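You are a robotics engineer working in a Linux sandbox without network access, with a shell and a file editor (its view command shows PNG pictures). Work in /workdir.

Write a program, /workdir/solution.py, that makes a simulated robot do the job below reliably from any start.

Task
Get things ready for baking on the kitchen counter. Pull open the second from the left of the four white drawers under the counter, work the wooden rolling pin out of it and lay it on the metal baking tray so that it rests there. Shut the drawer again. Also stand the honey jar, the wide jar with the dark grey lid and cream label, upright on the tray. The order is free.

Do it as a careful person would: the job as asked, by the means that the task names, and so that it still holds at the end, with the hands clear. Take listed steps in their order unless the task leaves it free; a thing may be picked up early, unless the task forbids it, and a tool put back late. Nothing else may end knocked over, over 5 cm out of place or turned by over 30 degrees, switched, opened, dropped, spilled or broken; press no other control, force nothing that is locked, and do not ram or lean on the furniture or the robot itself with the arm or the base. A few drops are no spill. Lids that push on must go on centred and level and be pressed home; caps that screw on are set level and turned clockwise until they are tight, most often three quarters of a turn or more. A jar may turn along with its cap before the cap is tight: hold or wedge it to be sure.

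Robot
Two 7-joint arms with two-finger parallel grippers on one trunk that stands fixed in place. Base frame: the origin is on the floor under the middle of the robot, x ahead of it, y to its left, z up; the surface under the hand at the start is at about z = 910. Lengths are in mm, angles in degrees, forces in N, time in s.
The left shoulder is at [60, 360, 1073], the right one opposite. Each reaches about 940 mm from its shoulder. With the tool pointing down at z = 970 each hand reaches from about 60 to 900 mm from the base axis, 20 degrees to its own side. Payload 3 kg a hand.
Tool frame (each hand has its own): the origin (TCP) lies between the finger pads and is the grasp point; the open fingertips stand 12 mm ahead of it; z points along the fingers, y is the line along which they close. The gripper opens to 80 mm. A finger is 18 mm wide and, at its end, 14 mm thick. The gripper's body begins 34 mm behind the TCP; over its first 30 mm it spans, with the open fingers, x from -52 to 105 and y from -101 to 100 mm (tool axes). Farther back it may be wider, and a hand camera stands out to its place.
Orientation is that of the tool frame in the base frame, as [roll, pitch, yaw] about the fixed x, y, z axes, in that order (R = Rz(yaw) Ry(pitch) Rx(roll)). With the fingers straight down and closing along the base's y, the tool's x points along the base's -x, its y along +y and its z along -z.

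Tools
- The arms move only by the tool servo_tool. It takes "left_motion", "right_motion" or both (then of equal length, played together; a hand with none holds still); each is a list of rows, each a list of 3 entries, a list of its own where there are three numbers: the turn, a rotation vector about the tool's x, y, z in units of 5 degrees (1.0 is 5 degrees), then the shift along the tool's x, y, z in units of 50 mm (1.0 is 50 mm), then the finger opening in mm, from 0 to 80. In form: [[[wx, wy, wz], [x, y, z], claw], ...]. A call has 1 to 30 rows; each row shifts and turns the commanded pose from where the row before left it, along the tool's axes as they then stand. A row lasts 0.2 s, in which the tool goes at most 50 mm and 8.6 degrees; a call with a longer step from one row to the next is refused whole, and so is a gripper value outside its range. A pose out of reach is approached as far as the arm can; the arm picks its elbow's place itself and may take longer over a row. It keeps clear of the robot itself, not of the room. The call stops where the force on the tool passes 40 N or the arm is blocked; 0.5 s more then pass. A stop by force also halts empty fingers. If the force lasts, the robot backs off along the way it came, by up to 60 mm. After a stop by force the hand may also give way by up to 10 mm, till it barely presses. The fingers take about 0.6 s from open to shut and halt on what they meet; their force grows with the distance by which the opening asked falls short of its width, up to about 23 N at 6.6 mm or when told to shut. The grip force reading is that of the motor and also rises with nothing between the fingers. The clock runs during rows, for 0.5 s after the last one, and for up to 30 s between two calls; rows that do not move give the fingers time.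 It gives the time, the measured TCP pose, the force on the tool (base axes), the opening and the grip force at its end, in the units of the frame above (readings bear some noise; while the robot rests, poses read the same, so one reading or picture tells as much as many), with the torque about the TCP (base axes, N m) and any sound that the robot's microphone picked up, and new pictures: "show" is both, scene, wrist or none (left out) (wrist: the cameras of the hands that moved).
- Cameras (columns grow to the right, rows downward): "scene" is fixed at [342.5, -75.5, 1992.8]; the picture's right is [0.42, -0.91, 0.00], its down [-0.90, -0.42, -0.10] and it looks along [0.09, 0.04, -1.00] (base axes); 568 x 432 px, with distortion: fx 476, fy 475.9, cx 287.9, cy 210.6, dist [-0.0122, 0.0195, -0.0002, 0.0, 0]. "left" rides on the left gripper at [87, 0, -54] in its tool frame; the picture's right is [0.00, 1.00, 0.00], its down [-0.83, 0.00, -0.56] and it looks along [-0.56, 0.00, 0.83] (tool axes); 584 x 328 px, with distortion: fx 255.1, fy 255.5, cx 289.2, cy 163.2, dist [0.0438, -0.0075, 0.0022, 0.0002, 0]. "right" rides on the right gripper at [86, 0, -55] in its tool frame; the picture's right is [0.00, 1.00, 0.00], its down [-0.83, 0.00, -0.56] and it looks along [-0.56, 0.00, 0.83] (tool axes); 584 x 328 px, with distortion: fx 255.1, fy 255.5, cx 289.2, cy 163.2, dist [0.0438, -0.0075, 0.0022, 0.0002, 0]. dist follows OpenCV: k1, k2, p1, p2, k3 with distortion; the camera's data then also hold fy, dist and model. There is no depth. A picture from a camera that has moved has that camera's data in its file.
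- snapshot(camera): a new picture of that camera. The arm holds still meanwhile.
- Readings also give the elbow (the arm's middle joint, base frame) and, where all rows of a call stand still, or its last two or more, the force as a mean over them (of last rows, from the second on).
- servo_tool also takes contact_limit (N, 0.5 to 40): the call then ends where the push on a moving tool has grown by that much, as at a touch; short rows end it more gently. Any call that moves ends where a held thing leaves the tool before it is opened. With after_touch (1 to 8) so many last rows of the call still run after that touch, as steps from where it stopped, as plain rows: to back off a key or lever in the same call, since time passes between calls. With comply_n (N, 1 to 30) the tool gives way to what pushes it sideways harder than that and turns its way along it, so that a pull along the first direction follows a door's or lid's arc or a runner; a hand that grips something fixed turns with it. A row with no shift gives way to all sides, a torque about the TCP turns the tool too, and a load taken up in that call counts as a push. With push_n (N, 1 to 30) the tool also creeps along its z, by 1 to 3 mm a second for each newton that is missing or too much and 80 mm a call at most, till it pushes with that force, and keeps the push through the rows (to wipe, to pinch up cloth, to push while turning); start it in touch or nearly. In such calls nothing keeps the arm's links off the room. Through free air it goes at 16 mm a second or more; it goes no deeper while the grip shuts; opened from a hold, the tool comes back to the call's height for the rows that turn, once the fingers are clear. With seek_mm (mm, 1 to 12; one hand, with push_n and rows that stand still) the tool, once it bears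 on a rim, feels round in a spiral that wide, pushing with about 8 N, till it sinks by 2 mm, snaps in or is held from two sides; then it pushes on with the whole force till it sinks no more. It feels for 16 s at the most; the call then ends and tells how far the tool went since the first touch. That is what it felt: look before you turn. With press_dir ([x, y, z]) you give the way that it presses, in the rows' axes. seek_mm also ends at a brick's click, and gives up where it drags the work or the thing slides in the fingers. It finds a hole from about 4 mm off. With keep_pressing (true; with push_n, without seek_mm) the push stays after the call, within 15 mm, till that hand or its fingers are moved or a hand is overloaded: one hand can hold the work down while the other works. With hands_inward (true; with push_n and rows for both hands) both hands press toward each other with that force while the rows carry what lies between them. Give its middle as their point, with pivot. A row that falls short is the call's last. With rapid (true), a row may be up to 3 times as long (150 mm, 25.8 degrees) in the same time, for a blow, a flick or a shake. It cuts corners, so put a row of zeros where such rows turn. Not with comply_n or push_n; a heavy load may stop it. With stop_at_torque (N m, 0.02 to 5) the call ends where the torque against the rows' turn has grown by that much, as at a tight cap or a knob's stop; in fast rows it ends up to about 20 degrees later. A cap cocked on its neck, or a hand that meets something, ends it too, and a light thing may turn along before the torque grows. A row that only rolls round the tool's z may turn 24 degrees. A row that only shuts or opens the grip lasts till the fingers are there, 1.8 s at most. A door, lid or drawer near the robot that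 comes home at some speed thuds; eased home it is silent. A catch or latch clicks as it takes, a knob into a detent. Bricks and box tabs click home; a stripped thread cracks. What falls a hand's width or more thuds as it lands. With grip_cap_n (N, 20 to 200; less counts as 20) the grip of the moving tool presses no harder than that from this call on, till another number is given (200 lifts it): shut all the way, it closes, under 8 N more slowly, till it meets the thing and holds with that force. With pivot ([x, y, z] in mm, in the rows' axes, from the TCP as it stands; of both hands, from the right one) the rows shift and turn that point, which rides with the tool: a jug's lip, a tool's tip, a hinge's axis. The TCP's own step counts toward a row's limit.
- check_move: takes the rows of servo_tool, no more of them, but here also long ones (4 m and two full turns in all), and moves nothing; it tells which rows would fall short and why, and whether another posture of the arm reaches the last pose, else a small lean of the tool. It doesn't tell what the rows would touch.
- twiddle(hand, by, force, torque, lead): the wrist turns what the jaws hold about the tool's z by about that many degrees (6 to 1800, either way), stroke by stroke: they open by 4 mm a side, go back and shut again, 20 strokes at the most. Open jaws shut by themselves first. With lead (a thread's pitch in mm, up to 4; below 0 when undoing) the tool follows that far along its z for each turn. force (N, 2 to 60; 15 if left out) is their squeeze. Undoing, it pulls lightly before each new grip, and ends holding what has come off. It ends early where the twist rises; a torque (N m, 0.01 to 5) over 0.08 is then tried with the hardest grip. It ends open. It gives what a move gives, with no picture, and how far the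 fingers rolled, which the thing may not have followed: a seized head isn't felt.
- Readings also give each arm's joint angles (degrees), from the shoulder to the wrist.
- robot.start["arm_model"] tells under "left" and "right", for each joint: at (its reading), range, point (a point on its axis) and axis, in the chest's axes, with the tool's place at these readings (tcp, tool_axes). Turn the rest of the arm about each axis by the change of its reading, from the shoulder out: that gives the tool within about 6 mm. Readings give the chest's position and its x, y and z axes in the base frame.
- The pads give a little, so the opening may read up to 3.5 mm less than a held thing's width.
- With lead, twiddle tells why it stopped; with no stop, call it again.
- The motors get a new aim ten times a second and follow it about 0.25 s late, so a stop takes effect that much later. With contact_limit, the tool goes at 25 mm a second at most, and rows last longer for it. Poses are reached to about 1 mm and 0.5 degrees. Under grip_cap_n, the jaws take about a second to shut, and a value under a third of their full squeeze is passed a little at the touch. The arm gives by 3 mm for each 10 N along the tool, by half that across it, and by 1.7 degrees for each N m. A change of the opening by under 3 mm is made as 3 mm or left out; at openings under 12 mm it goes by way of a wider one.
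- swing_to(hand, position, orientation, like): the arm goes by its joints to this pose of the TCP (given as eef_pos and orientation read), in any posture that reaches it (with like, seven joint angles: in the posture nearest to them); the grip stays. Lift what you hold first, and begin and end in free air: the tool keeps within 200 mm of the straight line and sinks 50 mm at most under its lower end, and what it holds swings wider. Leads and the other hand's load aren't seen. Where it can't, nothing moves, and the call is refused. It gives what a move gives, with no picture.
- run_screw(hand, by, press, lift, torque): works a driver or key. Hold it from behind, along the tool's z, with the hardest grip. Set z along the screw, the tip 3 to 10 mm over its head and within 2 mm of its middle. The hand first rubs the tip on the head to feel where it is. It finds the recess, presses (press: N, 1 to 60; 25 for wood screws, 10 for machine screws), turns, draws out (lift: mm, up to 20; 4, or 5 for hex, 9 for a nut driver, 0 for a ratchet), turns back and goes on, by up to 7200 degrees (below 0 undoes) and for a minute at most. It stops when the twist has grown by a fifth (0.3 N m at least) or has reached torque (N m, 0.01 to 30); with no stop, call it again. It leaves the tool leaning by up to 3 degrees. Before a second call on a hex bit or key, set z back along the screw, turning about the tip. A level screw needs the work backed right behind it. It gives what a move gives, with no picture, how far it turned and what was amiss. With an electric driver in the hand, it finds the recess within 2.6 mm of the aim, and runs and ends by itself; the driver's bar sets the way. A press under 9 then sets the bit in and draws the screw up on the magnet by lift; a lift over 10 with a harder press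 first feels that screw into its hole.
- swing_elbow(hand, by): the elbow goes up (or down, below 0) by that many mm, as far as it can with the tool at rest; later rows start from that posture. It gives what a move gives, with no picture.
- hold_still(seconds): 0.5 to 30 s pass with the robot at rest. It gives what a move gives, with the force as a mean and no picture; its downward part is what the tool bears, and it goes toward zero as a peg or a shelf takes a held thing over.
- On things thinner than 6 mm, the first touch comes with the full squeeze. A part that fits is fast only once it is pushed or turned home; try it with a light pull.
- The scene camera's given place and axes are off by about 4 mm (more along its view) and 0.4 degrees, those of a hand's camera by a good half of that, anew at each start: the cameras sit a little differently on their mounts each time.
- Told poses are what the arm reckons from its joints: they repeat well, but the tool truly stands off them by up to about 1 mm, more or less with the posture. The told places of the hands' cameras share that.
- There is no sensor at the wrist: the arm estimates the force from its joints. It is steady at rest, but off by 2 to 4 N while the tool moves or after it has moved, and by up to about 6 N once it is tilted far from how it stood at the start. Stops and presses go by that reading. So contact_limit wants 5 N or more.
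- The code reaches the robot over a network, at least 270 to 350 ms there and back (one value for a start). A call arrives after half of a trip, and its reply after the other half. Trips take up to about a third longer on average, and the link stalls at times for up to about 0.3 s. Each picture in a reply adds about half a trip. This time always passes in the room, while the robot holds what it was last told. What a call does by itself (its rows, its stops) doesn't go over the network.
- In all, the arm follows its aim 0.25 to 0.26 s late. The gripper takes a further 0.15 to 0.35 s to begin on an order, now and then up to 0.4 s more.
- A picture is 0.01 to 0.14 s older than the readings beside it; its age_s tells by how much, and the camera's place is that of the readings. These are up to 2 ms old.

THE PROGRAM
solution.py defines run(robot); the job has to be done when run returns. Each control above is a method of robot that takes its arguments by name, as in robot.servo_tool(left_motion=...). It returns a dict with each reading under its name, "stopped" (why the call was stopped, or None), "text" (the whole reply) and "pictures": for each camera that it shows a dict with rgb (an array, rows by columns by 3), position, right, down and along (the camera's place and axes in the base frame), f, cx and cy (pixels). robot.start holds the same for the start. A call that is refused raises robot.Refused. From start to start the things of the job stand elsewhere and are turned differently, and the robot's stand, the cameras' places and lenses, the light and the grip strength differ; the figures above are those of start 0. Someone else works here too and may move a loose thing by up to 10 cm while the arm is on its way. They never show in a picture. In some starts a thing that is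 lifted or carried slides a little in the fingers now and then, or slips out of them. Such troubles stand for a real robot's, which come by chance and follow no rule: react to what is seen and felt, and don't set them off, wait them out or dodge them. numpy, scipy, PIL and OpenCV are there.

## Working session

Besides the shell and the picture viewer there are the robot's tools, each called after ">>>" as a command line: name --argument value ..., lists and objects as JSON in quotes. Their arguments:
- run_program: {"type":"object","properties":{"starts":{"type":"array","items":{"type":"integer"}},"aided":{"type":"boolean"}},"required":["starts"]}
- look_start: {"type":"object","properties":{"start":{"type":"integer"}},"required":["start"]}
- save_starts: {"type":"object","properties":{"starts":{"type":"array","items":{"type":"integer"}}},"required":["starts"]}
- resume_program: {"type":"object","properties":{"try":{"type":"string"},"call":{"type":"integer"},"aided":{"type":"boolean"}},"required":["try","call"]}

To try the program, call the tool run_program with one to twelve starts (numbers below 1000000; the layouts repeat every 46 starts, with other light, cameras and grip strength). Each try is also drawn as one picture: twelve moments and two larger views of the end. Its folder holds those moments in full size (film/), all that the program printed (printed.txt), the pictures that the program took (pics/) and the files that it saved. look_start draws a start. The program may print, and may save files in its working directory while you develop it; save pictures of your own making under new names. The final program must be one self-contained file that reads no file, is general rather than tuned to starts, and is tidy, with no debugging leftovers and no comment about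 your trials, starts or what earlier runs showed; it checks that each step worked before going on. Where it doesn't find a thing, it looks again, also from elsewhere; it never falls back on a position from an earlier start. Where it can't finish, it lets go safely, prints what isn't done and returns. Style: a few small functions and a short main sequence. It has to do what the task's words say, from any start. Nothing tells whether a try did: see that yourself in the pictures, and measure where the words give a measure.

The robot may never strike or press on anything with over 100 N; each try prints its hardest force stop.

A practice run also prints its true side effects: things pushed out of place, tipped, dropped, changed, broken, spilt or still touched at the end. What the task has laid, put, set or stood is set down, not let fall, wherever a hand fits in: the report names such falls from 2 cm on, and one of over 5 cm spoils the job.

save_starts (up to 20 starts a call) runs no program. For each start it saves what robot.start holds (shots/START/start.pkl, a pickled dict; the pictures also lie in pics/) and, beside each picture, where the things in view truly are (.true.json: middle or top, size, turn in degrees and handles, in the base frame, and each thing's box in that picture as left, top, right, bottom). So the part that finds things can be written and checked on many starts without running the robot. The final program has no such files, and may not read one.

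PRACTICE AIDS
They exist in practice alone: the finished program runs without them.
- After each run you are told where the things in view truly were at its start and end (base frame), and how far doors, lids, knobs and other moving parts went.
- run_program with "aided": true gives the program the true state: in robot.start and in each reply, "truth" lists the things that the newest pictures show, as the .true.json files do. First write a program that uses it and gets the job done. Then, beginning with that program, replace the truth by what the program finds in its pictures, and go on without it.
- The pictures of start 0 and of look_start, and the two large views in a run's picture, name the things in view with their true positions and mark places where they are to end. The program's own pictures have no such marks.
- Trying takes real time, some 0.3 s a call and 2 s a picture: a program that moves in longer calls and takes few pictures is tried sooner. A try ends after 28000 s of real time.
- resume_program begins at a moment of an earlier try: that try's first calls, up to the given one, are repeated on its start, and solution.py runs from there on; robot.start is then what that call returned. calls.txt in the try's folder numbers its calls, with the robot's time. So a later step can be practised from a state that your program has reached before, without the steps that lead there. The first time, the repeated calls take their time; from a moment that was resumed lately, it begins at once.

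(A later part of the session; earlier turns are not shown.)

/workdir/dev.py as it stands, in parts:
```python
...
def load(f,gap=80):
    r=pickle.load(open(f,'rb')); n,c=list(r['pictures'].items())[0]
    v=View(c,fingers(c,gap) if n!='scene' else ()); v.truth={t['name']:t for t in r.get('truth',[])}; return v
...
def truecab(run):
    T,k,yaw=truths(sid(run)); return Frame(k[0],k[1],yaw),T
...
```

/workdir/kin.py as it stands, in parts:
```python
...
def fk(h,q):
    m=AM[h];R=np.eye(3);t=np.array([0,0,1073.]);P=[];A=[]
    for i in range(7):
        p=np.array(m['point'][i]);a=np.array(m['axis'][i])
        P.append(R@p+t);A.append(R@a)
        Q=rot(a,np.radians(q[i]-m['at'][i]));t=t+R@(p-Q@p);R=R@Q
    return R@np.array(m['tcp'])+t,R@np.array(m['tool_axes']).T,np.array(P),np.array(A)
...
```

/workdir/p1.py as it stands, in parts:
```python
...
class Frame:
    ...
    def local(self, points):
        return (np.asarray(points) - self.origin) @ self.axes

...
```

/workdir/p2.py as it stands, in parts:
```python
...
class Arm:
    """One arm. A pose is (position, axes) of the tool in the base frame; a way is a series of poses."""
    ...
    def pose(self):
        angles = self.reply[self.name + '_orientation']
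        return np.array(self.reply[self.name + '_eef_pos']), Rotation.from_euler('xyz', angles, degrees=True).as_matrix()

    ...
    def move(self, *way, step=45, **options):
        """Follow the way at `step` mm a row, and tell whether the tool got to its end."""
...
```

View /workdir/v/t.png

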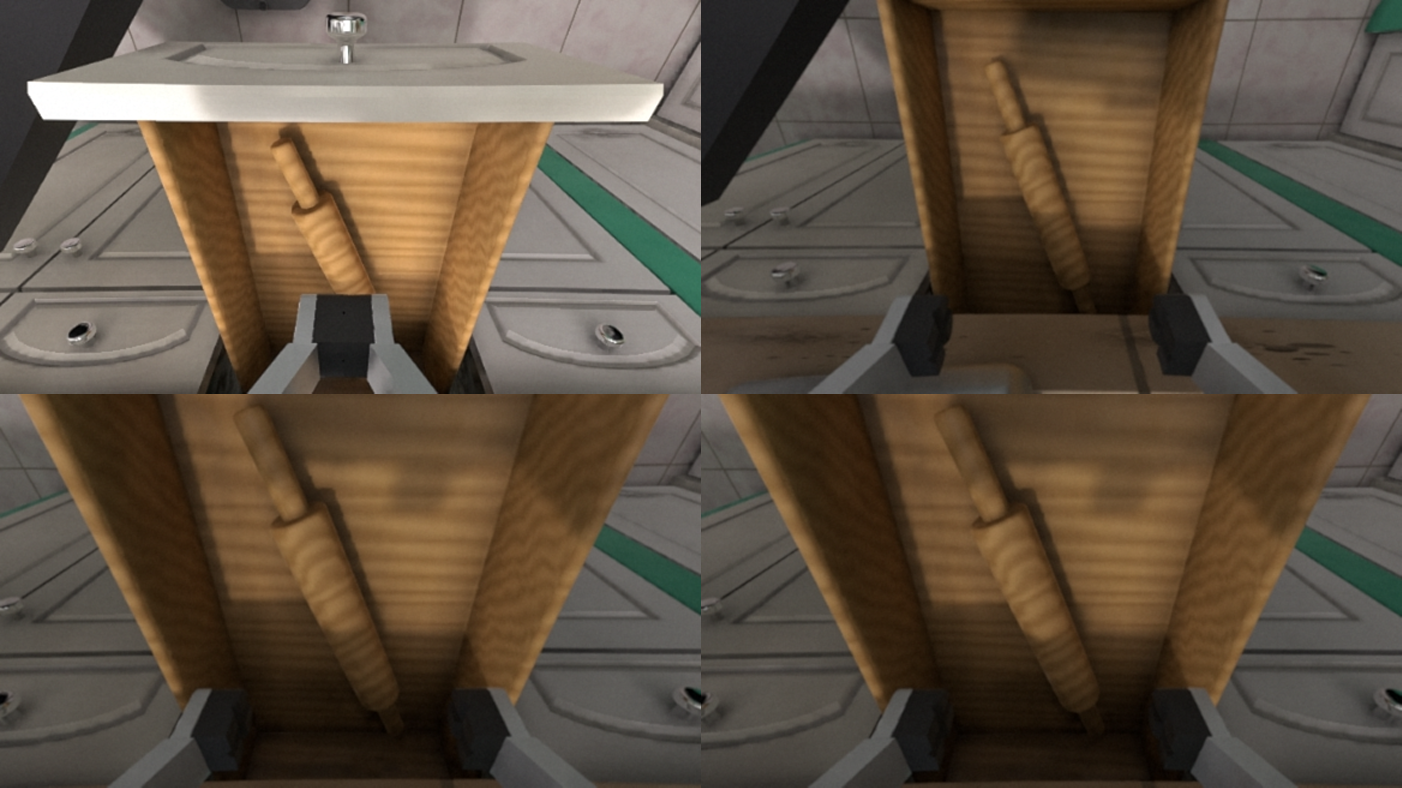

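View /workdir/runs/017_start33/film.png

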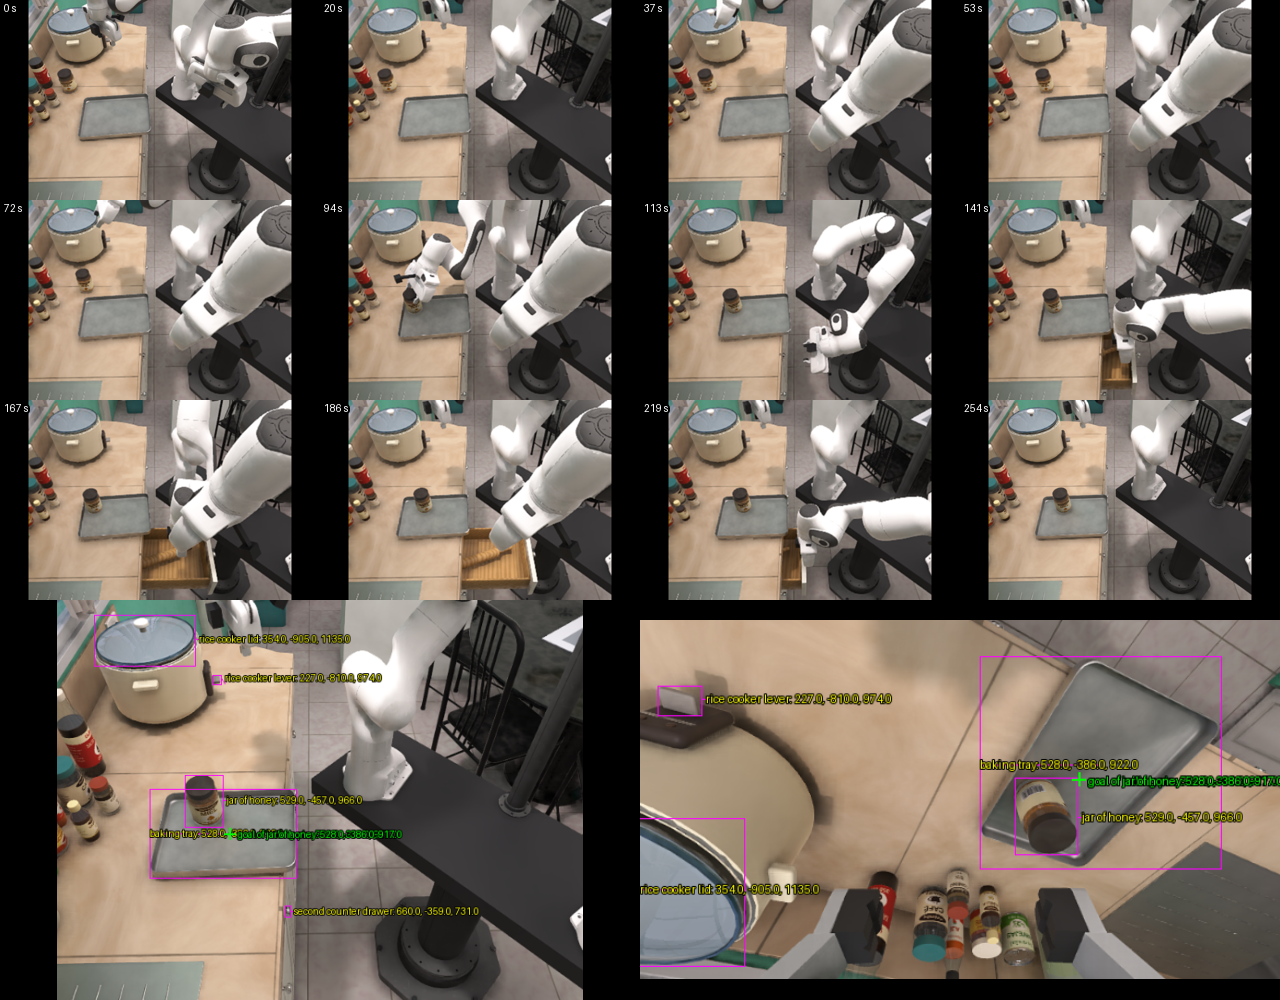

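```bash
cd /workdir; cat kin.py; cat tr.py; python - <<'E'
import pickle
s=pickle.load(open('/workdir/shots/0/start.pkl','rb'))
import pprint; pprint.pprint(s['arm_model']['right'],width=200)
E
```

```text
import numpy as np, pickle
from scipy.spatial.transform import Rotation as Rot
from devlib import tool
AM=pickle.load(open('/workdir/shots/0/start.pkl','rb'))['arm_model']
def rot(a,t):
    a=a/np.linalg.norm(a);K=np.array([[0,-a[2],a[1]],[a[2],0,-a[0]],[-a[1],a[0],0]]);return np.eye(3)+np.sin(t)*K+(1-np.cos(t))*K@K
def fk(h,q):
    m=AM[h];R=np.eye(3);t=np.array([0,0,1073.]);P=[];A=[]
    for i in range(7):
        p=np.array(m['point'][i]);a=np.array(m['axis'][i])
        P.append(R@p+t);A.append(R@a)
        Q=rot(a,np.radians(q[i]-m['at'][i]));t=t+R@(p-Q@p);R=R@Q
    return R@np.array(m['tcp'])+t,R@np.array(m['tool_axes']).T,np.array(P),np.array(A)
def ik(h,p,R,q0,fix=None,it=60):
    q=np.array(q0,float);lo,hi=np.array(AM[h]['range']).T
    for _ in range(it):
        t,S,P,A=fk(h,q)
        e=np.r_[p-t,200*Rot.from_matrix(R@S.T).as_rotvec()]
        if np.linalg.norm(e)<0.3: return q
        J=np.r_[np.cross(A,t-P).T,200*A.T]
        if fix is not None: J[:,fix]=0
        d=np.degrees(J.T@np.linalg.solve(J@J.T+100*np.eye(6),e))
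        q=np.clip(q+d*min(1,20/np.abs(d).max()),lo,hi)
    return None
def margin(h,q):
    lo,hi=np.array(AM[h]['range']).T
    return np.minimum(q-lo,hi-q).min()
def sols(h,p,R,n=30,seed=0):
    rng=np.random.default_rng(seed);lo,hi=np.array(AM[h]['range']).T;out=[]
    for _ in range(n):
        q=ik(h,np.array(p,float),R,lo+(hi-lo)*(0.15+0.7*rng.random(7)))
        if q is not None: out.append(q)
    return out
if __name__=='__main__':
    np.set_printoptions(precision=0,suppress=True,linewidth=150)
    print(fk('right',[-77.2, -83.4, 122.0, 107.9, 12.0, -3.9, 79.4])[::2])
    for name,k,yaw in [('a',(468,163),0),('b',(468,13),0),('c',(518,212),0),('d',(605,128),45),('e',(517,-287),-45)]:
        u=np.array([np.cos(np.radians(yaw)),np.sin(np.radians(yaw)),0])
        for h in ('left','right'):
            for s in (0,140):
                S=sols(h,np.r_[k,760]-u*s,tool(yaw,55),40)
                S.sort(key=lambda q:-margin(h,q))
                print(name,h,s,len(S))
                for q in S[:2]:
                    P=fk(h,q)[2];print('     ',q,round(margin(h,q)),'el',P[3],'wr',P[4])
import json,glob,numpy as np
from devlib import rz
def truths(s):
    T={}
    for f in glob.glob(f'/workdir/shots/{s%46}/pics/*.true.json'):
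        for t in json.load(open(f))['things']: T[t['name']]=t
    d=T['second counter drawer']; k=np.array(d['handles'][0]); k[2]=0
    yaw=round(np.degrees(np.arctan2(-d['axis'][1],-d['axis'][0])))
    return T,k,yaw
if __name__=='__main__':
  for s in range(36):
    T,k,yaw=truths(s); t=T['baking tray']; c=rz(-yaw)@(t['centre']-k); a=t['yaw']-yaw
    g=np.array([[x,y,0] for x in np.linspace(-150,150,61) for y in np.linspace(-110,110,45)])@rz(a).T+c
    m=abs(g[:,1])<115
    j=rz(-yaw)@(T['jar of honey']['centre']-k)
    print(s,k[:2],yaw,'tray',c[:2].round(),round(a%180),'minx',round(g[:,0].min()),'lip',round(g[m,0].min()) if m.any() else None,'maxx',round(g[:,0].max()),'jar',j[:2].round())
{'at': [10.45, -3.44, 4.85, 96.89, 0.32, 86.52, 15.26],
 'axis': [[0.0, 0.0, 1.0], [-0.1814, 0.9834, 0.0], [-0.0591, -0.0109, 0.9982], [-0.2638, 0.9646, -0.0051], [0.9629, 0.263, -0.0603], [-0.2635, 0.9647, 0.0006], [0.0003, 0.0007, -1.0]],
 'point': [[60.0, -360.0, 0.0], [60.0, -360.0, 0.0], [41.3, -363.4, 315.4], [120.8, -341.7, 320.4], [495.2, -239.0, 379.6], [495.2, -239.0, 379.6], [580.1, -215.7, 272.6]],
 'range': [[-164.0, 164.0], [-99.0, 99.0], [-164.0, 164.0], [6.0, 174.0], [-164.0, 164.0], [-33.0, 179.0], [-209.0, 119.0]],
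 'slides': [False, False, False, False, False, False, False],
 'tcp': [580.2, -215.6, 172.6],
 'tool_axes': [[-1.0, -0.0004, -0.0003], [-0.0004, 1.0, 0.0007], [0.0003, 0.0007, -1.0]]}
```

```bash
cd /workdir; cat > t16.py <<'E'
from dev import *
from kin import fk
import ast,sys
run=sys.argv[1]; K,T=truecab('x/'+run)
for l in open(f'runs/{run}/joints.txt'):
    n,h,q=ast.literal_eval(l)
    if int(sys.argv[2])<=n<=int(sys.argv[3]):
        t,S,P,A=fk(h,q)
        print(n,h,q,'tcp',K.local(t),'wrist',K.local(P[4]),'j6 axis',(A[5]@K.axes*100).round(),'elbow',K.local(P[3]))
E
python t16.py 017_start33 77 96; python tr.py
```

```text
77 right [-15.7, -20.0, 48.1, 143.6, 29.3, 56.9, 57.3] tcp [-158.1   -1.3  999. ] wrist [-169.1  -74.  1211.7] j6 axis [-83.  54.  14.] elbow [-300.5 -398.9 1388.8]
79 right [-26.6, -1.0, 63.2, 150.7, 1.7, 29.6, 80.4] tcp [-156.3    1.   890.5] wrist [-171.7  -86.3 1097.3] j6 axis [-99.  17.  -0.] elbow [-214.5 -345.  1389.6]
81 right [-12.0, 29.5, 31.1, 139.9, -68.1, 23.9, 105.9] tcp [-74.3  -2.  761.1] wrist [-55.1 -75.  973. ] j6 axis [-81. -58. -13.] elbow [ -62.4 -270.9 1313.3]
82 right [-12.0, 28.6, 31.1, 140.1, -68.0, 23.7, 105.9] tcp [-71.8  -0.4 766.1] wrist [-54.5 -75.1 977.6] j6 axis [-80. -58. -14.] elbow [ -65.6 -273.  1316.6]
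83 right [-12.2, 28.6, 31.2, 140.1, -67.4, 23.7, 105.1] tcp [-71.2  -0.5 766.3] wrist [-53.9 -75.4 977.8] j6 axis [-81. -57. -13.] elbow [ -65.2 -273.5 1316.7]
84 right [-16.8, -28.1, 39.5, 129.7, 17.8, 73.4, 59.0] tcp [-101.4    0.2 1141.1] wrist [-148.2  -74.9 1348. ] j6 axis [-86.  51.  -1.] elbow [-327.8 -422.5 1381.8]
85 right [-22.6, -43.3, -5.0, 131.0, -3.5, 92.1, -6.6] tcp [  82.3 -346.5 1249.5] wrist [  -1.5 -374.6 1456.4] j6 axis [-32.  95.  -0.] elbow [-363.7 -491.4 1359.4]
86 left [-22.5, -43.2, -5.2, 130.9, -3.4, 92.2, -6.4] tcp [-652.3  388.1 1249.4] wrist [-680.9  304.9 1456.5] j6 axis [-95.  32.  -0.] elbow [-797.2  -57.5 1359.6]
89 left [16.8, 2.6, 8.7, 80.7, 15.5, 90.7, -68.8] tcp [-168.9  225.8 1323.2] wrist [-290.1  243.4 1511.9] j6 axis [-29.  92. -27.] elbow [-640.1  118.4 1385. ]
91 right [-15.8, -19.9, 47.8, 143.2, 29.5, 57.1, 57.2] tcp [-156.3    0.7 1001.8] wrist [-166.7  -73.1 1214.1] j6 axis [-83.  54.  15.] elbow [-299.5 -398.6 1389. ]
93 right [-26.4, -0.8, 63.1, 150.7, 1.7, 29.5, 80.3] tcp [-157.5    1.2  890. ] wrist [-172.2  -86.2 1096.7] j6 axis [-99.  17.   0.] elbow [-213.6 -344.7 1389.5]
95 right [-12.9, 26.9, 32.7, 141.2, -65.6, 24.3, 104.3] tcp [-75.2  -1.8 775. ] wrist [-60.  -76.7 986.6] j6 axis [-82. -56. -14.] elbow [ -71.4 -278.3 1323.4]
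96 right [-18.3, 18.6, 40.1, 144.9, -52.6, 25.4, 94.2] tcp [-76.5  -1.2 820. ] wrist [ -74.4  -83.7 1029.3] j6 axis [-90. -40. -15.] elbow [-101.7 -305.3 1352.4]
0 [468. 163.] 0 tray [ 155. -111.] 136 minx -29 lip -29 maxx 339 jar [ 396. -323.]
1 [605. 128.] 45 tray [ 107. -182.] 86 minx -13 lip 2 maxx 228 jar [355. -85.]
2 [568. 112.] 0 tray [ 133. -291.] 179 minx -19 lip None maxx 285 jar [ 393. -330.]
3 [518. 162.] 0 tray [ 150. -108.] 99 minx 18 lip 18 maxx 282 jar [ 363. -298.]
4 [518. 112.] 0 tray [ 134. -228.] 122 minx -39 lip 33 maxx 307 jar [ 374. -349.]
5 [568. 112.] 0 tray [170. -96.] 154 minx -13 lip -4 maxx 353 jar [ 351. -322.]
6 [568. 162.] 0 tray [172. -82.] 118 minx 4 lip 4 maxx 340 jar [ 365. -363.]
7 [ 517. -287.] -45 tray [194. -94.] 87 minx 77 lip 83 maxx 312 jar [ 373. -355.]
8 [468. 112.] 0 tray [ 154. -196.] 105 minx 9 lip 9 maxx 299 jar [ 385. -294.]
9 [468. 112.] 0 tray [ 103. -234.] 82 minx -27 lip 9 maxx 233 jar [ 386. -314.]
10 [518. 162.] 0 tray [ 141. -185.] 91 minx 28 lip 28 maxx 254 jar [ 314. -144.]
11 [568. 162.] 0 tray [189. -88.] 8 minx 25 lip 25 maxx 353 jar [ 373. -365.]
12 [568. 112.] 0 tray [ 187. -106.] 146 minx 1 lip 1 maxx 373 jar [ 369. -356.]
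13 [568. 112.] 0 tray [ 152. -150.] 125 minx -24 lip -24 maxx 328 jar [ 400. -343.]
14 [568. 162.] 0 tray [ 135. -146.] 53 minx -43 lip 23 maxx 313 jar [ 379. -286.]
15 [568.  13.] 0 tray [ 159. -170.] 40 minx -27 lip 54 maxx 345 jar [ 412. -273.]
16 [518. 163.] 0 tray [ 164. -173.] 167 minx -7 lip 23 maxx 335 jar [ 390. -336.]
17 [ 517. -287.] -45 tray [ 148. -160.] 102 minx 10 lip 10 maxx 287 jar [ 385. -288.]
18 [518. 212.] 0 tray [ 220. -206.] 89 minx 107 lip 112 maxx 333 jar [ 389. -295.]
19 [518. 162.] 0 tray [ 120. -228.] 99 minx -12 lip -12 maxx 252 jar [ 361. -344.]
20 [518. 162.] 0 tray [ 214. -140.] 91 minx 101 lip 101 maxx 327 jar [ 377. -364.]
21 [568. 112.] 0 tray [ 172. -203.] 5 minx 13 lip 13 maxx 331 jar [ 400. -308.]
22 [518. 112.] 0 tray [ 142. -229.] 130 minx -39 lip 46 maxx 323 jar [ 412. -272.]
23 [568. 112.] 0 tray [ 132. -176.] 121 minx -40 lip -40 maxx 304 jar [ 395. -281.]
24 [518. 163.] 0 tray [142. -90.] 79 minx 5 lip 25 maxx 279 jar [ 389. -296.]
25 [468. 163.] 0 tray [ 197. -247.] 87 minx 79 lip 94 maxx 315 jar [ 378. -315.]
26 [468.  13.] 0 tray [ 166. -115.] 155 minx -16 lip 3 maxx 348 jar [ 402. -311.]
27 [568. 112.] 0 tray [ 130. -181.] 172 minx -34 lip -12 maxx 294 jar [ 354. -277.]
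28 [518. 212.] 0 tray [ 172. -106.] 113 minx 12 lip 12 maxx 332 jar [ 382. -368.]
29 [518. -38.] 0 tray [ 175. -161.] 157 minx -6 lip 33 maxx 356 jar [ 412. -272.]
30 [518. 212.] 0 tray [ 175. -105.] 167 minx 4 lip 20 maxx 346 jar [ 308. -315.]
31 [568. 112.] 0 tray [195. -88.] 9 minx 30 lip 30 maxx 360 jar [ 396. -354.]
32 [518. 212.] 0 tray [ 151. -215.] 3 minx -5 lip -5 maxx 307 jar [ 357. -319.]
33 [ 517. -216.] -45 tray [ 119. -113.] 5 minx -40 lip -40 maxx 278 jar [ 368. -297.]
34 [518. 162.] 0 tray [212. -89.] 4 minx 55 lip 55 maxx 369 jar [ 396. -321.]
35 [568. 112.] 0 tray [ 178. -109.] 53 minx 0 lip 36 maxx 356 jar [ 390. -366.]
```

```bash
cd /workdir; cat e9.py; for s in 0 1 2 3 5 8 9 10 11 12 13; do n=$(grep -n "grip.*take_pin" runs/017_start$s/log.txt | tail -1 | cut -d: -f2 | cut -d' ' -f1); echo -n "s$s "; python t16.py 017_start$s $((n+1)) $((n+1)); done; for s in 7 26; do n=$(grep -n "grip.*take_pin" runs/011_start$s/log.txt | tail -1 | cut -d: -f2 | cut -d' ' -f1); echo -n "s$s "; python t16.py 011_start$s $((n+1)) $((n+1)); done; ls -la --time-style=full-iso runs | tail -16; cat shots/0/pics/*scene.true.json | head -60
```

```text
def run(robot):
    a = Arm(robot, 'right'); a.claw = 0
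    p, R = a.pose
    for dz, back in ((5, 0), (12, 0), (20, 0), (30, 0), (45, 0), (45, 20), (45, 45), (45, 70)):
        ok = a.move((p + [-back * .8, back * .6, dz], R), step=3)
        r = robot.snapshot(camera='right'); T = {t['name']: t for t in r['truth']}
        print(dz, back, a.reply['clock'], a.gap, a.reply['right_gripper_force'], a.reply['right_contact_force'], a.reply['stopped'], T['jar of honey']['centre'], T['jar of honey']['tilt'])
s0 73 right [30.2, 50.9, 26.6, 104.3, -52.7, 33.8, 92.7] tcp [-57.    0.5 727.5] wrist [-81.5 -86.9 933.4] j6 axis [-99.  -5. -14.] elbow [-174.4 -344.3 1215. ]
s1 66 left [38.7, 39.1, -4.4, 121.3, -17.3, 19.2, 97.2] tcp [-114.7    0.4  726.5] wrist [-135.3   87.3  933. ] j6 axis [ 98. -12.  15.] elbow [-186.1  288.6 1266.4]
s2 70 right [23.1, 49.4, 26.8, 107.7, -54.9, 31.7, 89.2] tcp [-114.1    2.2  727.9] wrist [-144.7  -85.   933. ] j6 axis [-99.   1. -14.] elbow [-257.8 -324.8 1222.7]
s3 63 right [31.0, 51.1, 26.2, 103.9, -52.0, 33.7, 92.8] tcp [-109.6    5.1  726.3] wrist [-133.9  -82.5  932.1] j6 axis [-99.  -5. -14.] elbow [-226.1 -340.1 1213.8]
s5 70 right [22.9, 49.3, 27.0, 108.4, -56.0, 31.2, 90.4] tcp [-118.4    1.4  726.7] wrist [-147.7  -86.7  931.7] j6 axis [-99.  -1. -14.] elbow [-257.7 -325.6 1223.3]
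s8 70 right [38.2, 42.5, 13.5, 116.1, -42.4, 22.3, 86.8] tcp [-64.2  -1.  727. ] wrist [-96.3 -89.  931.5] j6 axis [-99.   5. -14.] elbow [-205.6 -288.2 1251.8]
s9 80 right [21.3, 48.1, 30.9, 113.5, -62.0, 32.1, 98.0] tcp [-63.9  -0.3 726.6] wrist [-80.1 -86.4 933.8] j6 axis [-98. -14. -14.] elbow [-160.2 -329.9 1231.3]
s10 70 right [33.0, 49.8, 23.6, 104.9, -48.9, 32.1, 91.1] tcp [-109.6    1.4  726.8] wrist [-135.7  -86.   932.4] j6 axis [-99.  -2. -13.] elbow [-232.6 -336.2 1219.2]
s11 72 left [41.5, 31.8, -3.5, 144.6, 46.8, -4.0, -8.1] tcp [-121.5   -0.2  727.4] wrist [-236.4  -11.9  920.4] j6 axis [-14.  99.  -2.] elbow [-327.5   45.1 1298.2]
s12 70 right [27.4, 47.8, 22.2, 108.7, -49.8, 29.0, 86.7] tcp [-117.5    1.1  726.1] wrist [-150.9  -85.7  930.9] j6 axis [-99.   6. -14.] elbow [-268.9 -312.9 1228.7]
s13 70 right [30.7, 46.3, 18.8, 109.7, -46.0, 27.0, 84.9] tcp [-119.2    1.3  728.7] wrist [-156.   -86.1  932.7] j6 axis [-99.   9. -14.] elbow [-278.7 -304.9 1234.9]
s7 s26 drwxr-xr-x  4 agent agent 4096 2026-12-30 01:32:19.673469151 +0000 013_start5
drwxr-xr-x  4 agent agent 4096 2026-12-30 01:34:45.137475286 +0000 014_start33
drwxr-xr-x  4 agent agent 4096 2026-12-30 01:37:50.797483117 +0000 015_start6
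drwxr-xr-x  4 agent agent 4096 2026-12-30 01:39:55.829488391 +0000 016_start6
drwxr-xr-x  4 agent agent 4096 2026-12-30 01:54:15.497524650 +0000 017_start0
drwxr-xr-x  4 agent agent 4096 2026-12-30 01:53:52.641523686 +0000 017_start1
drwxr-xr-x  4 agent agent 4096 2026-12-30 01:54:33.317525402 +0000 017_start10
drwxr-xr-x  4 agent agent 4096 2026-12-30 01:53:31.693522803 +0000 017_start11
drwxr-xr-x  4 agent agent 4096 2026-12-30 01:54:15.545524652 +0000 017_start12
drwxr-xr-x  4 agent agent 4096 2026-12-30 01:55:11.793527025 +0000 017_start13
drwxr-xr-x  4 agent agent 4096 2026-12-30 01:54:42.149525774 +0000 017_start2
drwxr-xr-x  4 agent agent 4096 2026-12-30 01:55:01.733526600 +0000 017_start3
drwxr-xr-x  4 agent agent 4096 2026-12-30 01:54:29.417525237 +0000 017_start33
drwxr-xr-x  4 agent agent 4096 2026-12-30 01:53:51.301523630 +0000 017_start5
drwxr-xr-x  4 agent agent 4096 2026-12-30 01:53:30.509522753 +0000 017_start8
drwxr-xr-x  4 agent agent 4096 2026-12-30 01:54:51.933526187 +0000 017_start9
{"time_s": 0.0, "things": [{"name": "second counter drawer", "centre": [671.0, 163.0, 731.0], "handles": [[468.0, 163.0, 760.0]], "moves": "slides", "axis": [-1.0, 0.0, 0.0], "now": 0.0, "shut_open": [0.0, 370.0], "box": [229, 170, 239, 179]}, {"name": "baking tray", "centre": [623.0, 52.0, 922.0], "size": [300.0, 220.0, 25.0], "yaw": -44.0, "tilt": 0, "foot_top_z": [910.0, 935.0], "box": [222, 58, 374, 188]}, {"name": "jar of honey", "centre": [864.0, -160.0, 962.0], "size": [68.0, 68.0, 105.0], "yaw": 19.0, "tilt": 0, "foot_top_z": [910.0, 1015.0], "box": [410, 37, 451, 83]}, {"name": "rice cooker lid", "centre": [840.0, -440.0, 1135.0], "size": [250.0, 250.0, 58.0], "yaw": -90.0, "tilt": 0, "foot_top_z": [1106.0, 1164.0], "handles": [[840.0, -440.0, 1158.0]], "box": [523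, 35, 581, 166]}, {"name": "rice cooker lever", "centre": [683.0, -462.0, 974.0], "moves": "slides", "axis": [0.0, 0.0, -1.0], "now": -0.0, "shut_open": [0.0, 16.0]}, {"name": "rice cooker pot", "centre": [840.0, -440.0, 1033.0], "size": [252.0, 252.0, 161.0], "yaw": -90.0, "tilt": 0, "foot_top_z": [952.0, 1113.0], "box": [543, 151, 570, 165]}, {"name": "rice cooker", "centre": [834.0, -441.0, 1005.0], "size": [316.0, 280.0, 190.0], "yaw": -82.0, "tilt": 0, "foot_top_z": [910.0, 1100.0], "box": [495, 35, 581, 186]}, {"name": "jug of lemonade", "centre": [943.0, 290.0, 995.0], "size": [166.0, 118.0, 170.0], "yaw": 110.0, "tilt": 0, "foot_top_z": [910.0, 1080.0]}]}Traceback (most recent call last):
  File "/workdir/t16.py", line 5, in <module>
    for l in open(f'runs/{run}/joints.txt'):
             ~~~~^^^^^^^^^^^^^^^^^^^^^^^^^^
FileNotFoundError: [Errno 2] No such file or directory: 'runs/011_start7/joints.txt'
Traceback (most recent call last):
  File "/workdir/t16.py", line 5, in <module>
    for l in open(f'runs/{run}/joints.txt'):
             ~~~~^^^^^^^^^^^^^^^^^^^^^^^^^^
FileNotFoundError: [Errno 2] No such file or directory: 'runs/011_start26/joints.txt'
```

```bash
cd /workdir; cat > e10.py <<'E'

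def note(*a): pass
def run(robot):
    a = min((Arm(robot, 'right'), Arm(robot, 'left')), key=lambda a: a.pose[0][2]); a.claw = 0
    p, R = a.pose
    for d in (10, 20, 30, 40, 50):
        ok = a.move((p + d * R[:, 0], R), step=2, contact_limit=8)
        r = robot.snapshot(camera=a.name); T = {t['name']: t for t in r['truth']}
        print(d, ok, a.pose[0], a.reply[a.name + '_contact_force'], a.reply['stopped'], T.get('second counter drawer', {}).get('now'))
        if not ok: break
E
cat p1.py p2.py e10.py > solution.py
```

```text
(no output)
```

>>> resume_program --try "017_start8" --call 46 --aided true

```text
start 8: the program ran to its end; ended at 112 s after 8 calls; force stops 0; side effects: counter drawer is still touched; picture: runs/018_start8/film.png
truly, at the start (base frame, mm): second counter drawer middle [671.0, 112.0, 731.0], slid to 0.0 (shut 0.0, open 370.0); baking tray middle [622.0, -84.0, 922.0], turned -75.0 degrees; jar of honey middle [853.0, -182.0, 962.0], turned 78.0 degrees; jug of lemonade middle [943.0, 240.0, 995.0], turned 110.0 degrees; rice cooker lever middle [683.0, -512.0, 974.0], slid to -0.0 (shut 0.0, open 16.0); rice cooker lid middle [840.0, -490.0, 1135.0], turned -90.0 degrees; cumin jar middle [880.0, -80.0, 955.0], turned -75.0 degrees; bottle of vanilla essence middle [900.0, 0.0, 965.0], turned -75.0 degrees; tin of peas middle [970.0, 105.0, 952.0], turned -75.0 degrees; bottle of soy sauce middle [960.0, -210.0, 1027.0], turned -75.0 degrees; rice cooker pot middle [840.0, -490.0, 1033.0], turned -90.0 degrees; rice cooker middle [834.0, -491.0, 1005.0], turned -82.0 degrees
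truly, at the end (base frame, mm): second counter drawer middle [341.0, 112.0, 731.0], slid to 330.0 (shut 0.0, open 370.0); rolling pin middle [370.0, 181.0, 724.0], turned 91.0 degrees; baking tray middle [622.0, -84.0, 922.0], turned -75.0 degrees; jar of honey middle [701.0, -155.0, 966.0], turned 81.0 degrees
truly, parts that move: second counter drawer slides from 0 (shut) to 370 (open) mm: 0 at the start, 0 to 330 on the way, 330 at the end; rice cooker lever slides from 0 (shut) to 16 (open) mm: -0 at the start, -0 to -0 on the way, -0 at the end; third counter drawer slides from 0 (shut) to 370 (open) mm: 0 at the start, 0 to 0 on the way, 0 at the end; first counter drawer slides from 0 (shut) to 370 (open) mm: 0 at the start, 0 to 0 on the way, 0 at the end; second counter door turns from 0 (shut) to 100 (open) degrees: 0 at the start, 0 to 0 on the way, 0 at the end
10 True [207.1 109.1 813.1] [2.4, 0.4, -0.9] None 310.0
20 True [196.6 108.5 813.2] [2.0, 0.3, -1.2] None 320.8
30 True [187.3 108.4 813.4] [3.4, 1.0, -0.5] None 330.0
40 False [187.4 108.4 813.4] [1.8, -0.2, -0.5] stopped in row 4 (right hand): the force on the tool changed by as much as was asked; the commanded pose now lies on the row's line, as far along as the tool got 330.0
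```

>>> resume_program --try "017_start33" --call 67 --aided true

```text
start 33: the program ran to its end; ended at 158 s after 10 calls; force stops 0; side effects: none; picture: runs/019_start33/film.png
truly, at the start (base frame, mm): second counter drawer middle [660.0, -359.0, 731.0], slid to 0.0 (shut 0.0, open 370.0); baking tray middle [521.0, -380.0, 922.0], turned 140.0 degrees; jar of honey middle [567.0, -686.0, 962.0], turned 147.0 degrees; rice cooker lid middle [354.0, -905.0, 1135.0], turned -135.0 degrees; rice cooker lever middle [227.0, -810.0, 974.0], slid to -0.0 (shut 0.0, open 16.0); rice cooker pot middle [354.0, -905.0, 1033.0], turned -135.0 degrees; cumin jar middle [672.0, -643.0, 955.0], turned -120.0 degrees; rice cooker middle [349.0, -901.0, 1005.0], turned -127.0 degrees; bottle of soy sauce middle [637.0, -792.0, 1027.0], turned -120.0 degrees; jar of instant coffee middle [714.0, -714.0, 972.0], turned -120.0 degrees; bottle of vanilla essence middle [743.0, -601.0, 965.0], turned -120.0 degrees; third counter drawer middle [437.0, -582.0, 731.0], slid to 0.0 (shut 0.0, open 370.0)
truly, at the end (base frame, mm): second counter drawer middle [398.0, -98.0, 731.0], slid to 370.0 (shut 0.0, open 370.0); rolling pin middle [443.0, -143.0, 724.0], turned -116.0 degrees; baking tray middle [521.0, -380.0, 922.0], turned 140.0 degrees; jar of honey middle [561.0, -483.0, 966.0], turned 165.0 degrees; rice cooker lid middle [354.0, -905.0, 1135.0], turned -135.0 degrees; rice cooker lever middle [227.0, -810.0, 974.0], slid to -0.0 (shut 0.0, open 16.0)
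truly, parts that move: second counter drawer slides from 0 (shut) to 370 (open) mm: 0 at the start, 0 to 370 on the way, 370 at the end; rice cooker lever slides from 0 (shut) to 16 (open) mm: -0 at the start, -0 to -0 on the way, -0 at the end; third counter drawer slides from 0 (shut) to 370 (open) mm: 0 at the start, 0 to 0 on the way, 0 at the end; fourth counter drawer slides from 0 (shut) to 370 (open) mm: 0 at the start, 0 to 0 on the way, 0 at the end; first counter drawer slides from 0 (shut) to 370 (open) mm: 0 at the start, 0 to 0 on the way, 0 at the end; second counter door turns from 0 (shut) to 100 (open) degrees: 0 at the start, 0 to 0 on the way, 0 at the end
10 True [314.3 -12.8 814.3] [1.9, -2.4, -0.8] None 336.6
20 True [307.5  -4.5 813.7] [1.7, -3.2, -0.3] None 346.9
30 True [299.7   2.7 813.6] [2.3, -2.0, 0.3] None 357.7
40 True [293.8   8.6 814.3] [2.1, -1.4, 0.5] None 365.9
50 False [290.7  11.4 814.2] [2.1, -1.1, 0.4] stopped in row 5 (left hand): the force on the tool changed by as much as was asked; the commanded pose now lies on the row's line, as far along as the tool got 370.0
```

```bash
cd /workdir; for s in 0 1 2 3 5 9 10 11 12 13 33; do echo "== $s"; python lg.py 017_start$s | grep -E "slide_by_knob|front|did not|# knob" | grep -v check | awk 'NR>0' | tail -n +2 | cut -c1-130 | sed -n '3,5p;11,16p'; done 2>&1 | head -120
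```

```text
== 0
  # front 4.5 1.74 0.0 2.68
37 L slide_by_knob 87 [472 164 759] [153 55 157] F [2 0 -3] gap 56
38 L [g slide_by_knob] 88 [472 163 759] [153 55 157] F [2 -1 -3] gap 26
101 L slide_by_knob 244 [346 153 802] [164 34 171] F [1 -1 -1] gap 56
102 L slide_by_knob 247 [353 163 760] [160 40 167] F [1 1 -2] gap 56
103 L [g slide_by_knob] 249 [352 163 760] [160 40 167] F [1 -2 -2] gap 26
104 L slide_by_knob 252 [452 163 759] [156 50 162] F [3 -5 -2] gap 26
105 L slide_by_knob 255 [471 163 760] [154 54 158] F [4 0 0] gap 26 stopped in row 10 (L hand): touch
106 L [g slide_by_knob] 257 [472 163 760] [154 54 159] F [-1 1 -2] gap 56
== 1
  # front 2.0 4.0 0.0 2.58
40 L slide_by_knob 88 [608 132 761] [154 55 -156] F [0 0 2] gap 56
41 L [g slide_by_knob] 90 [608 131 760] [153 55 -157] F [1 -1 2] gap 25
91 L slide_by_knob 211 [529 35 802] [164 34 -143] F [0 0 3] gap 55
92 L slide_by_knob 214 [525 47 760] [160 40 -148] F [1 0 1] gap 55
93 L [g slide_by_knob] 216 [524 47 760] [160 40 -148] F [-1 4 1] gap 25
94 L slide_by_knob 219 [596 120 760] [157 50 -153] F [3 2 2] gap 25
95 L slide_by_knob 222 [605 128 759] [153 55 -157] F [-2 2 4] gap 25 stopped in row 9 (L hand): touch
96 L [g slide_by_knob] 224 [605 129 759] [153 54 -157] F [0 2 2] gap 56
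== 2
  # front 5.5 2.26 0.0 2.63
36 L slide_by_knob 82 [574 114 760] [154 55 158] F [2 0 -1] gap 56
37 L [g slide_by_knob] 84 [574 113 760] [154 55 158] F [2 -3 -2] gap 26
95 L slide_by_knob 230 [448 101 803] [164 35 171] F [1 0 0] gap 56
96 L slide_by_knob 234 [454 115 761] [160 40 167] F [0 -2 -1] gap 56
97 L [g slide_by_knob] 236 [454 113 760] [160 40 167] F [-1 -9 -1] gap 26
98 L slide_by_knob 239 [555 113 759] [156 50 161] F [4 -10 -1] gap 26
99 L slide_by_knob 242 [568 113 759] [154 54 158] F [2 -2 -1] gap 26 stopped in row 10 (L hand): touch
100 L [g slide_by_knob] 243 [567 114 759] [154 54 158] F [1 -3 -1] gap 56
== 3
  # front 3.74 2.0 0.0 2.49
37 L slide_by_knob 84 [517 166 764] [153 55 157] F [-1 1 -2] gap 56   row 20 (row 20: joint 6; 6 mm and 1°)
38 L [g slide_by_knob] 86 [517 162 763] [153 54 157] F [-1 -8 -3] gap 26
89 L slide_by_knob 217 [394 154 803] [165 35 171] F [0 1 0] gap 56
90 L slide_by_knob 220 [401 167 760] [160 40 167] F [0 1 -1] gap 56
91 L [g slide_by_knob] 222 [400 163 759] [160 40 167] F [-1 -6 -2] gap 25
92 L slide_by_knob 225 [502 164 758] [157 50 161] F [5 -9 -3] gap 25
93 L slide_by_knob 228 [516 164 758] [154 54 158] F [-2 2 -2] gap 25 stopped in row 10 (L hand): touch
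94 L [g slide_by_knob] 230 [516 164 758] [154 54 158] F [0 2 -2] gap 56
== 5
  # front -0.74 0.0 0.0 2.65
36 L slide_by_knob 81 [569 113 760] [153 55 157] F [0 2 0] gap 56
37 L [g slide_by_knob] 82 [569 113 759] [153 55 157] F [0 2 0] gap 26
95 L slide_by_knob 222 [443 102 803] [164 34 171] F [2 2 1] gap 56
96 L slide_by_knob 224 [450 114 761] [160 40 167] F [1 2 1] gap 56
97 L [g slide_by_knob] 226 [450 113 760] [160 40 167] F [2 0 0] gap 26
98 L slide_by_knob 229 [549 113 760] [156 50 161] F [-2 0 0] gap 26
99 L slide_by_knob 232 [569 113 759] [154 55 158] F [-1 0 0] gap 26 stopped in row 10 (L hand): touch
100 L [g slide_by_knob] 234 [569 115 761] [154 55 158] F [0 3 0] gap 56
== 9
  # front -0.74 0.5 0.0 2.5
36 L slide_by_knob 79 [464 112 760] [153 55 157] F [0 0 1] gap 56
37 L [g slide_by_knob] 80 [463 113 760] [153 55 157] F [0 2 1] gap 26
106 L slide_by_knob 246 [340 101 804] [164 35 171] F [-2 -1 2] gap 56
107 L slide_by_knob 249 [344 112 760] [161 40 167] F [-2 -1 2] gap 56
108 L [g slide_by_knob] 251 [344 112 760] [161 40 167] F [-2 2 3] gap 25
109 L slide_by_knob 254 [443 113 759] [156 50 161] F [-3 8 1] gap 25
110 L slide_by_knob 257 [467 113 759] [153 55 158] F [-21 10 1] gap 25
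111 L [g slide_by_knob] 259 [467 113 759] [153 55 158] F [-1 -1 1] gap 55
== 10
  # front 2.5 2.76 0.0 2.56
36 L slide_by_knob 78 [516 163 760] [154 55 158] F [0 1 -1] gap 56
37 L [g slide_by_knob] 79 [516 162 759] [153 55 157] F [0 -2 -2] gap 25
96 L slide_by_knob 221 [389 153 803] [164 35 171] F [1 0 0] gap 56
97 L slide_by_knob 224 [397 164 760] [160 40 167] F [1 0 -1] gap 56
98 L [g slide_by_knob] 225 [398 162 760] [160 40 167] F [1 -2 -1] gap 25
99 L slide_by_knob 228 [496 163 759] [157 50 161] F [-1 -5 -2] gap 26
100 L slide_by_knob 232 [516 163 759] [154 54 158] F [-1 0 -1] gap 26 stopped in row 11 (L hand): touch
101 L [g slide_by_knob] 233 [516 163 759] [154 54 158] F [0 0 -2] gap 56
== 11
  # front -0.76 1.76 0.0 2.57
37 L slide_by_knob 84 [566 164 760] [153 55 158] F [4 -4 2] gap 56
38 L [g slide_by_knob] 86 [565 163 760] [153 55 158] F [6 -5 0] gap 26
97 L slide_by_knob 227 [443 150 804] [164 35 172] F [2 -2 0] gap 55
98 L slide_by_knob 230 [447 163 760] [161 40 167] F [3 -4 1] gap 55
99 L [g slide_by_knob] 232 [447 163 760] [161 40 167] F [3 -5 1] gap 26
100 L slide_by_knob 235 [546 163 759] [156 50 161] F [2 -6 0] gap 26
101 L slide_by_knob 238 [568 163 759] [153 55 158] F [-19 -4 1] gap 26
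102 L [g slide_by_knob] 240 [568 163 759] [153 55 158] F [5 -3 1] gap 56
== 12
  # front -1.0 6.76 0.0 2.55
36 L slide_by_knob 81 [568 114 760] [153 55 157] F [1 1 1] gap 56
37 L [g slide_by_knob] 83 [568 113 760] [153 55 157] F [1 0 1] gap 25
95 L slide_by_knob 228 [444 103 802] [165 34 172] F [3 0 -1] gap 56
96 L slide_by_knob 231 [450 114 761] [160 40 166] F [3 0 0] gap 56
97 L [g slide_by_knob] 232 [450 112 760] [160 40 166] F [3 -2 0] gap 25
98 L slide_by_knob 236 [548 113 760] [156 50 161] F [-1 -4 0] gap 25
99 L slide_by_knob 239 [568 113 759] [153 55 157] F [2 0 0] gap 25 stopped in row 11 (L hand): touch
100 L [g slide_by_knob] 241 [568 113 759] [153 55 157] F [2 1 0] gap 56
== 13
  # front 6.5 0.5 0.0 2.57
36 L slide_by_knob 84 [572 114 760] [153 55 157] F [-2 1 -2] gap 56
37 L [g slide_by_knob] 86 [572 113 759] [153 55 157] F [-2 -2 -2] gap 26
95 L slide_by_knob 234 [447 102 804] [164 35 171] F [-2 0 -2] gap 55
96 L slide_by_knob 236 [452 112 760] [160 40 167] F [-2 1 -2] gap 55
97 L [g slide_by_knob] 239 [452 112 760] [160 40 167] F [-2 4 -1] gap 26
98 L slide_by_knob 242 [553 113 760] [157 50 161] F [1 5 -1] gap 26
99 L slide_by_knob 245 [567 113 759] [154 54 158] F [-2 4 -2] gap 26 stopped in row 9 (L hand): touch
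100 L [g slide_by_knob] 246 [567 112 759] [154 54 158] F [-1 1 -3] gap 55
== 33
  # front -4.76 2.74 0.0 2.71
57 R slide_by_knob 119 [517 -214 760] [-154 55 158] F [-2 0 0] gap 56
58 R [g slide_by_knob] 121 [516 -215 760] [-153 55 157] F [-4 -2 0] gap 26
110 R slide_by_knob 234 [434 -117 803] [-164 35 144] F [-1 0 1] gap 57
111 R slide_by_knob 236 [432 -130 760] [-161 40 148] F [-2 1 1] gap 57
112 R [g slide_by_knob] 238 [432 -130 761] [-161 40 148] F [-2 0 1] gap 26
113 R slide_by_knob 241 [502 -201 760] [-156 50 154] F [-4 0 0] gap 26
114 R slide_by_knob 244 [517 -216 759] [-153 55 157] F [-5 2 0] gap 26 stopped in row 10 (R hand): touch
115 R [g slide_by_knob] 246 [517 -216 759] [-153 55 157] F [-3 2 0] gap 57
```

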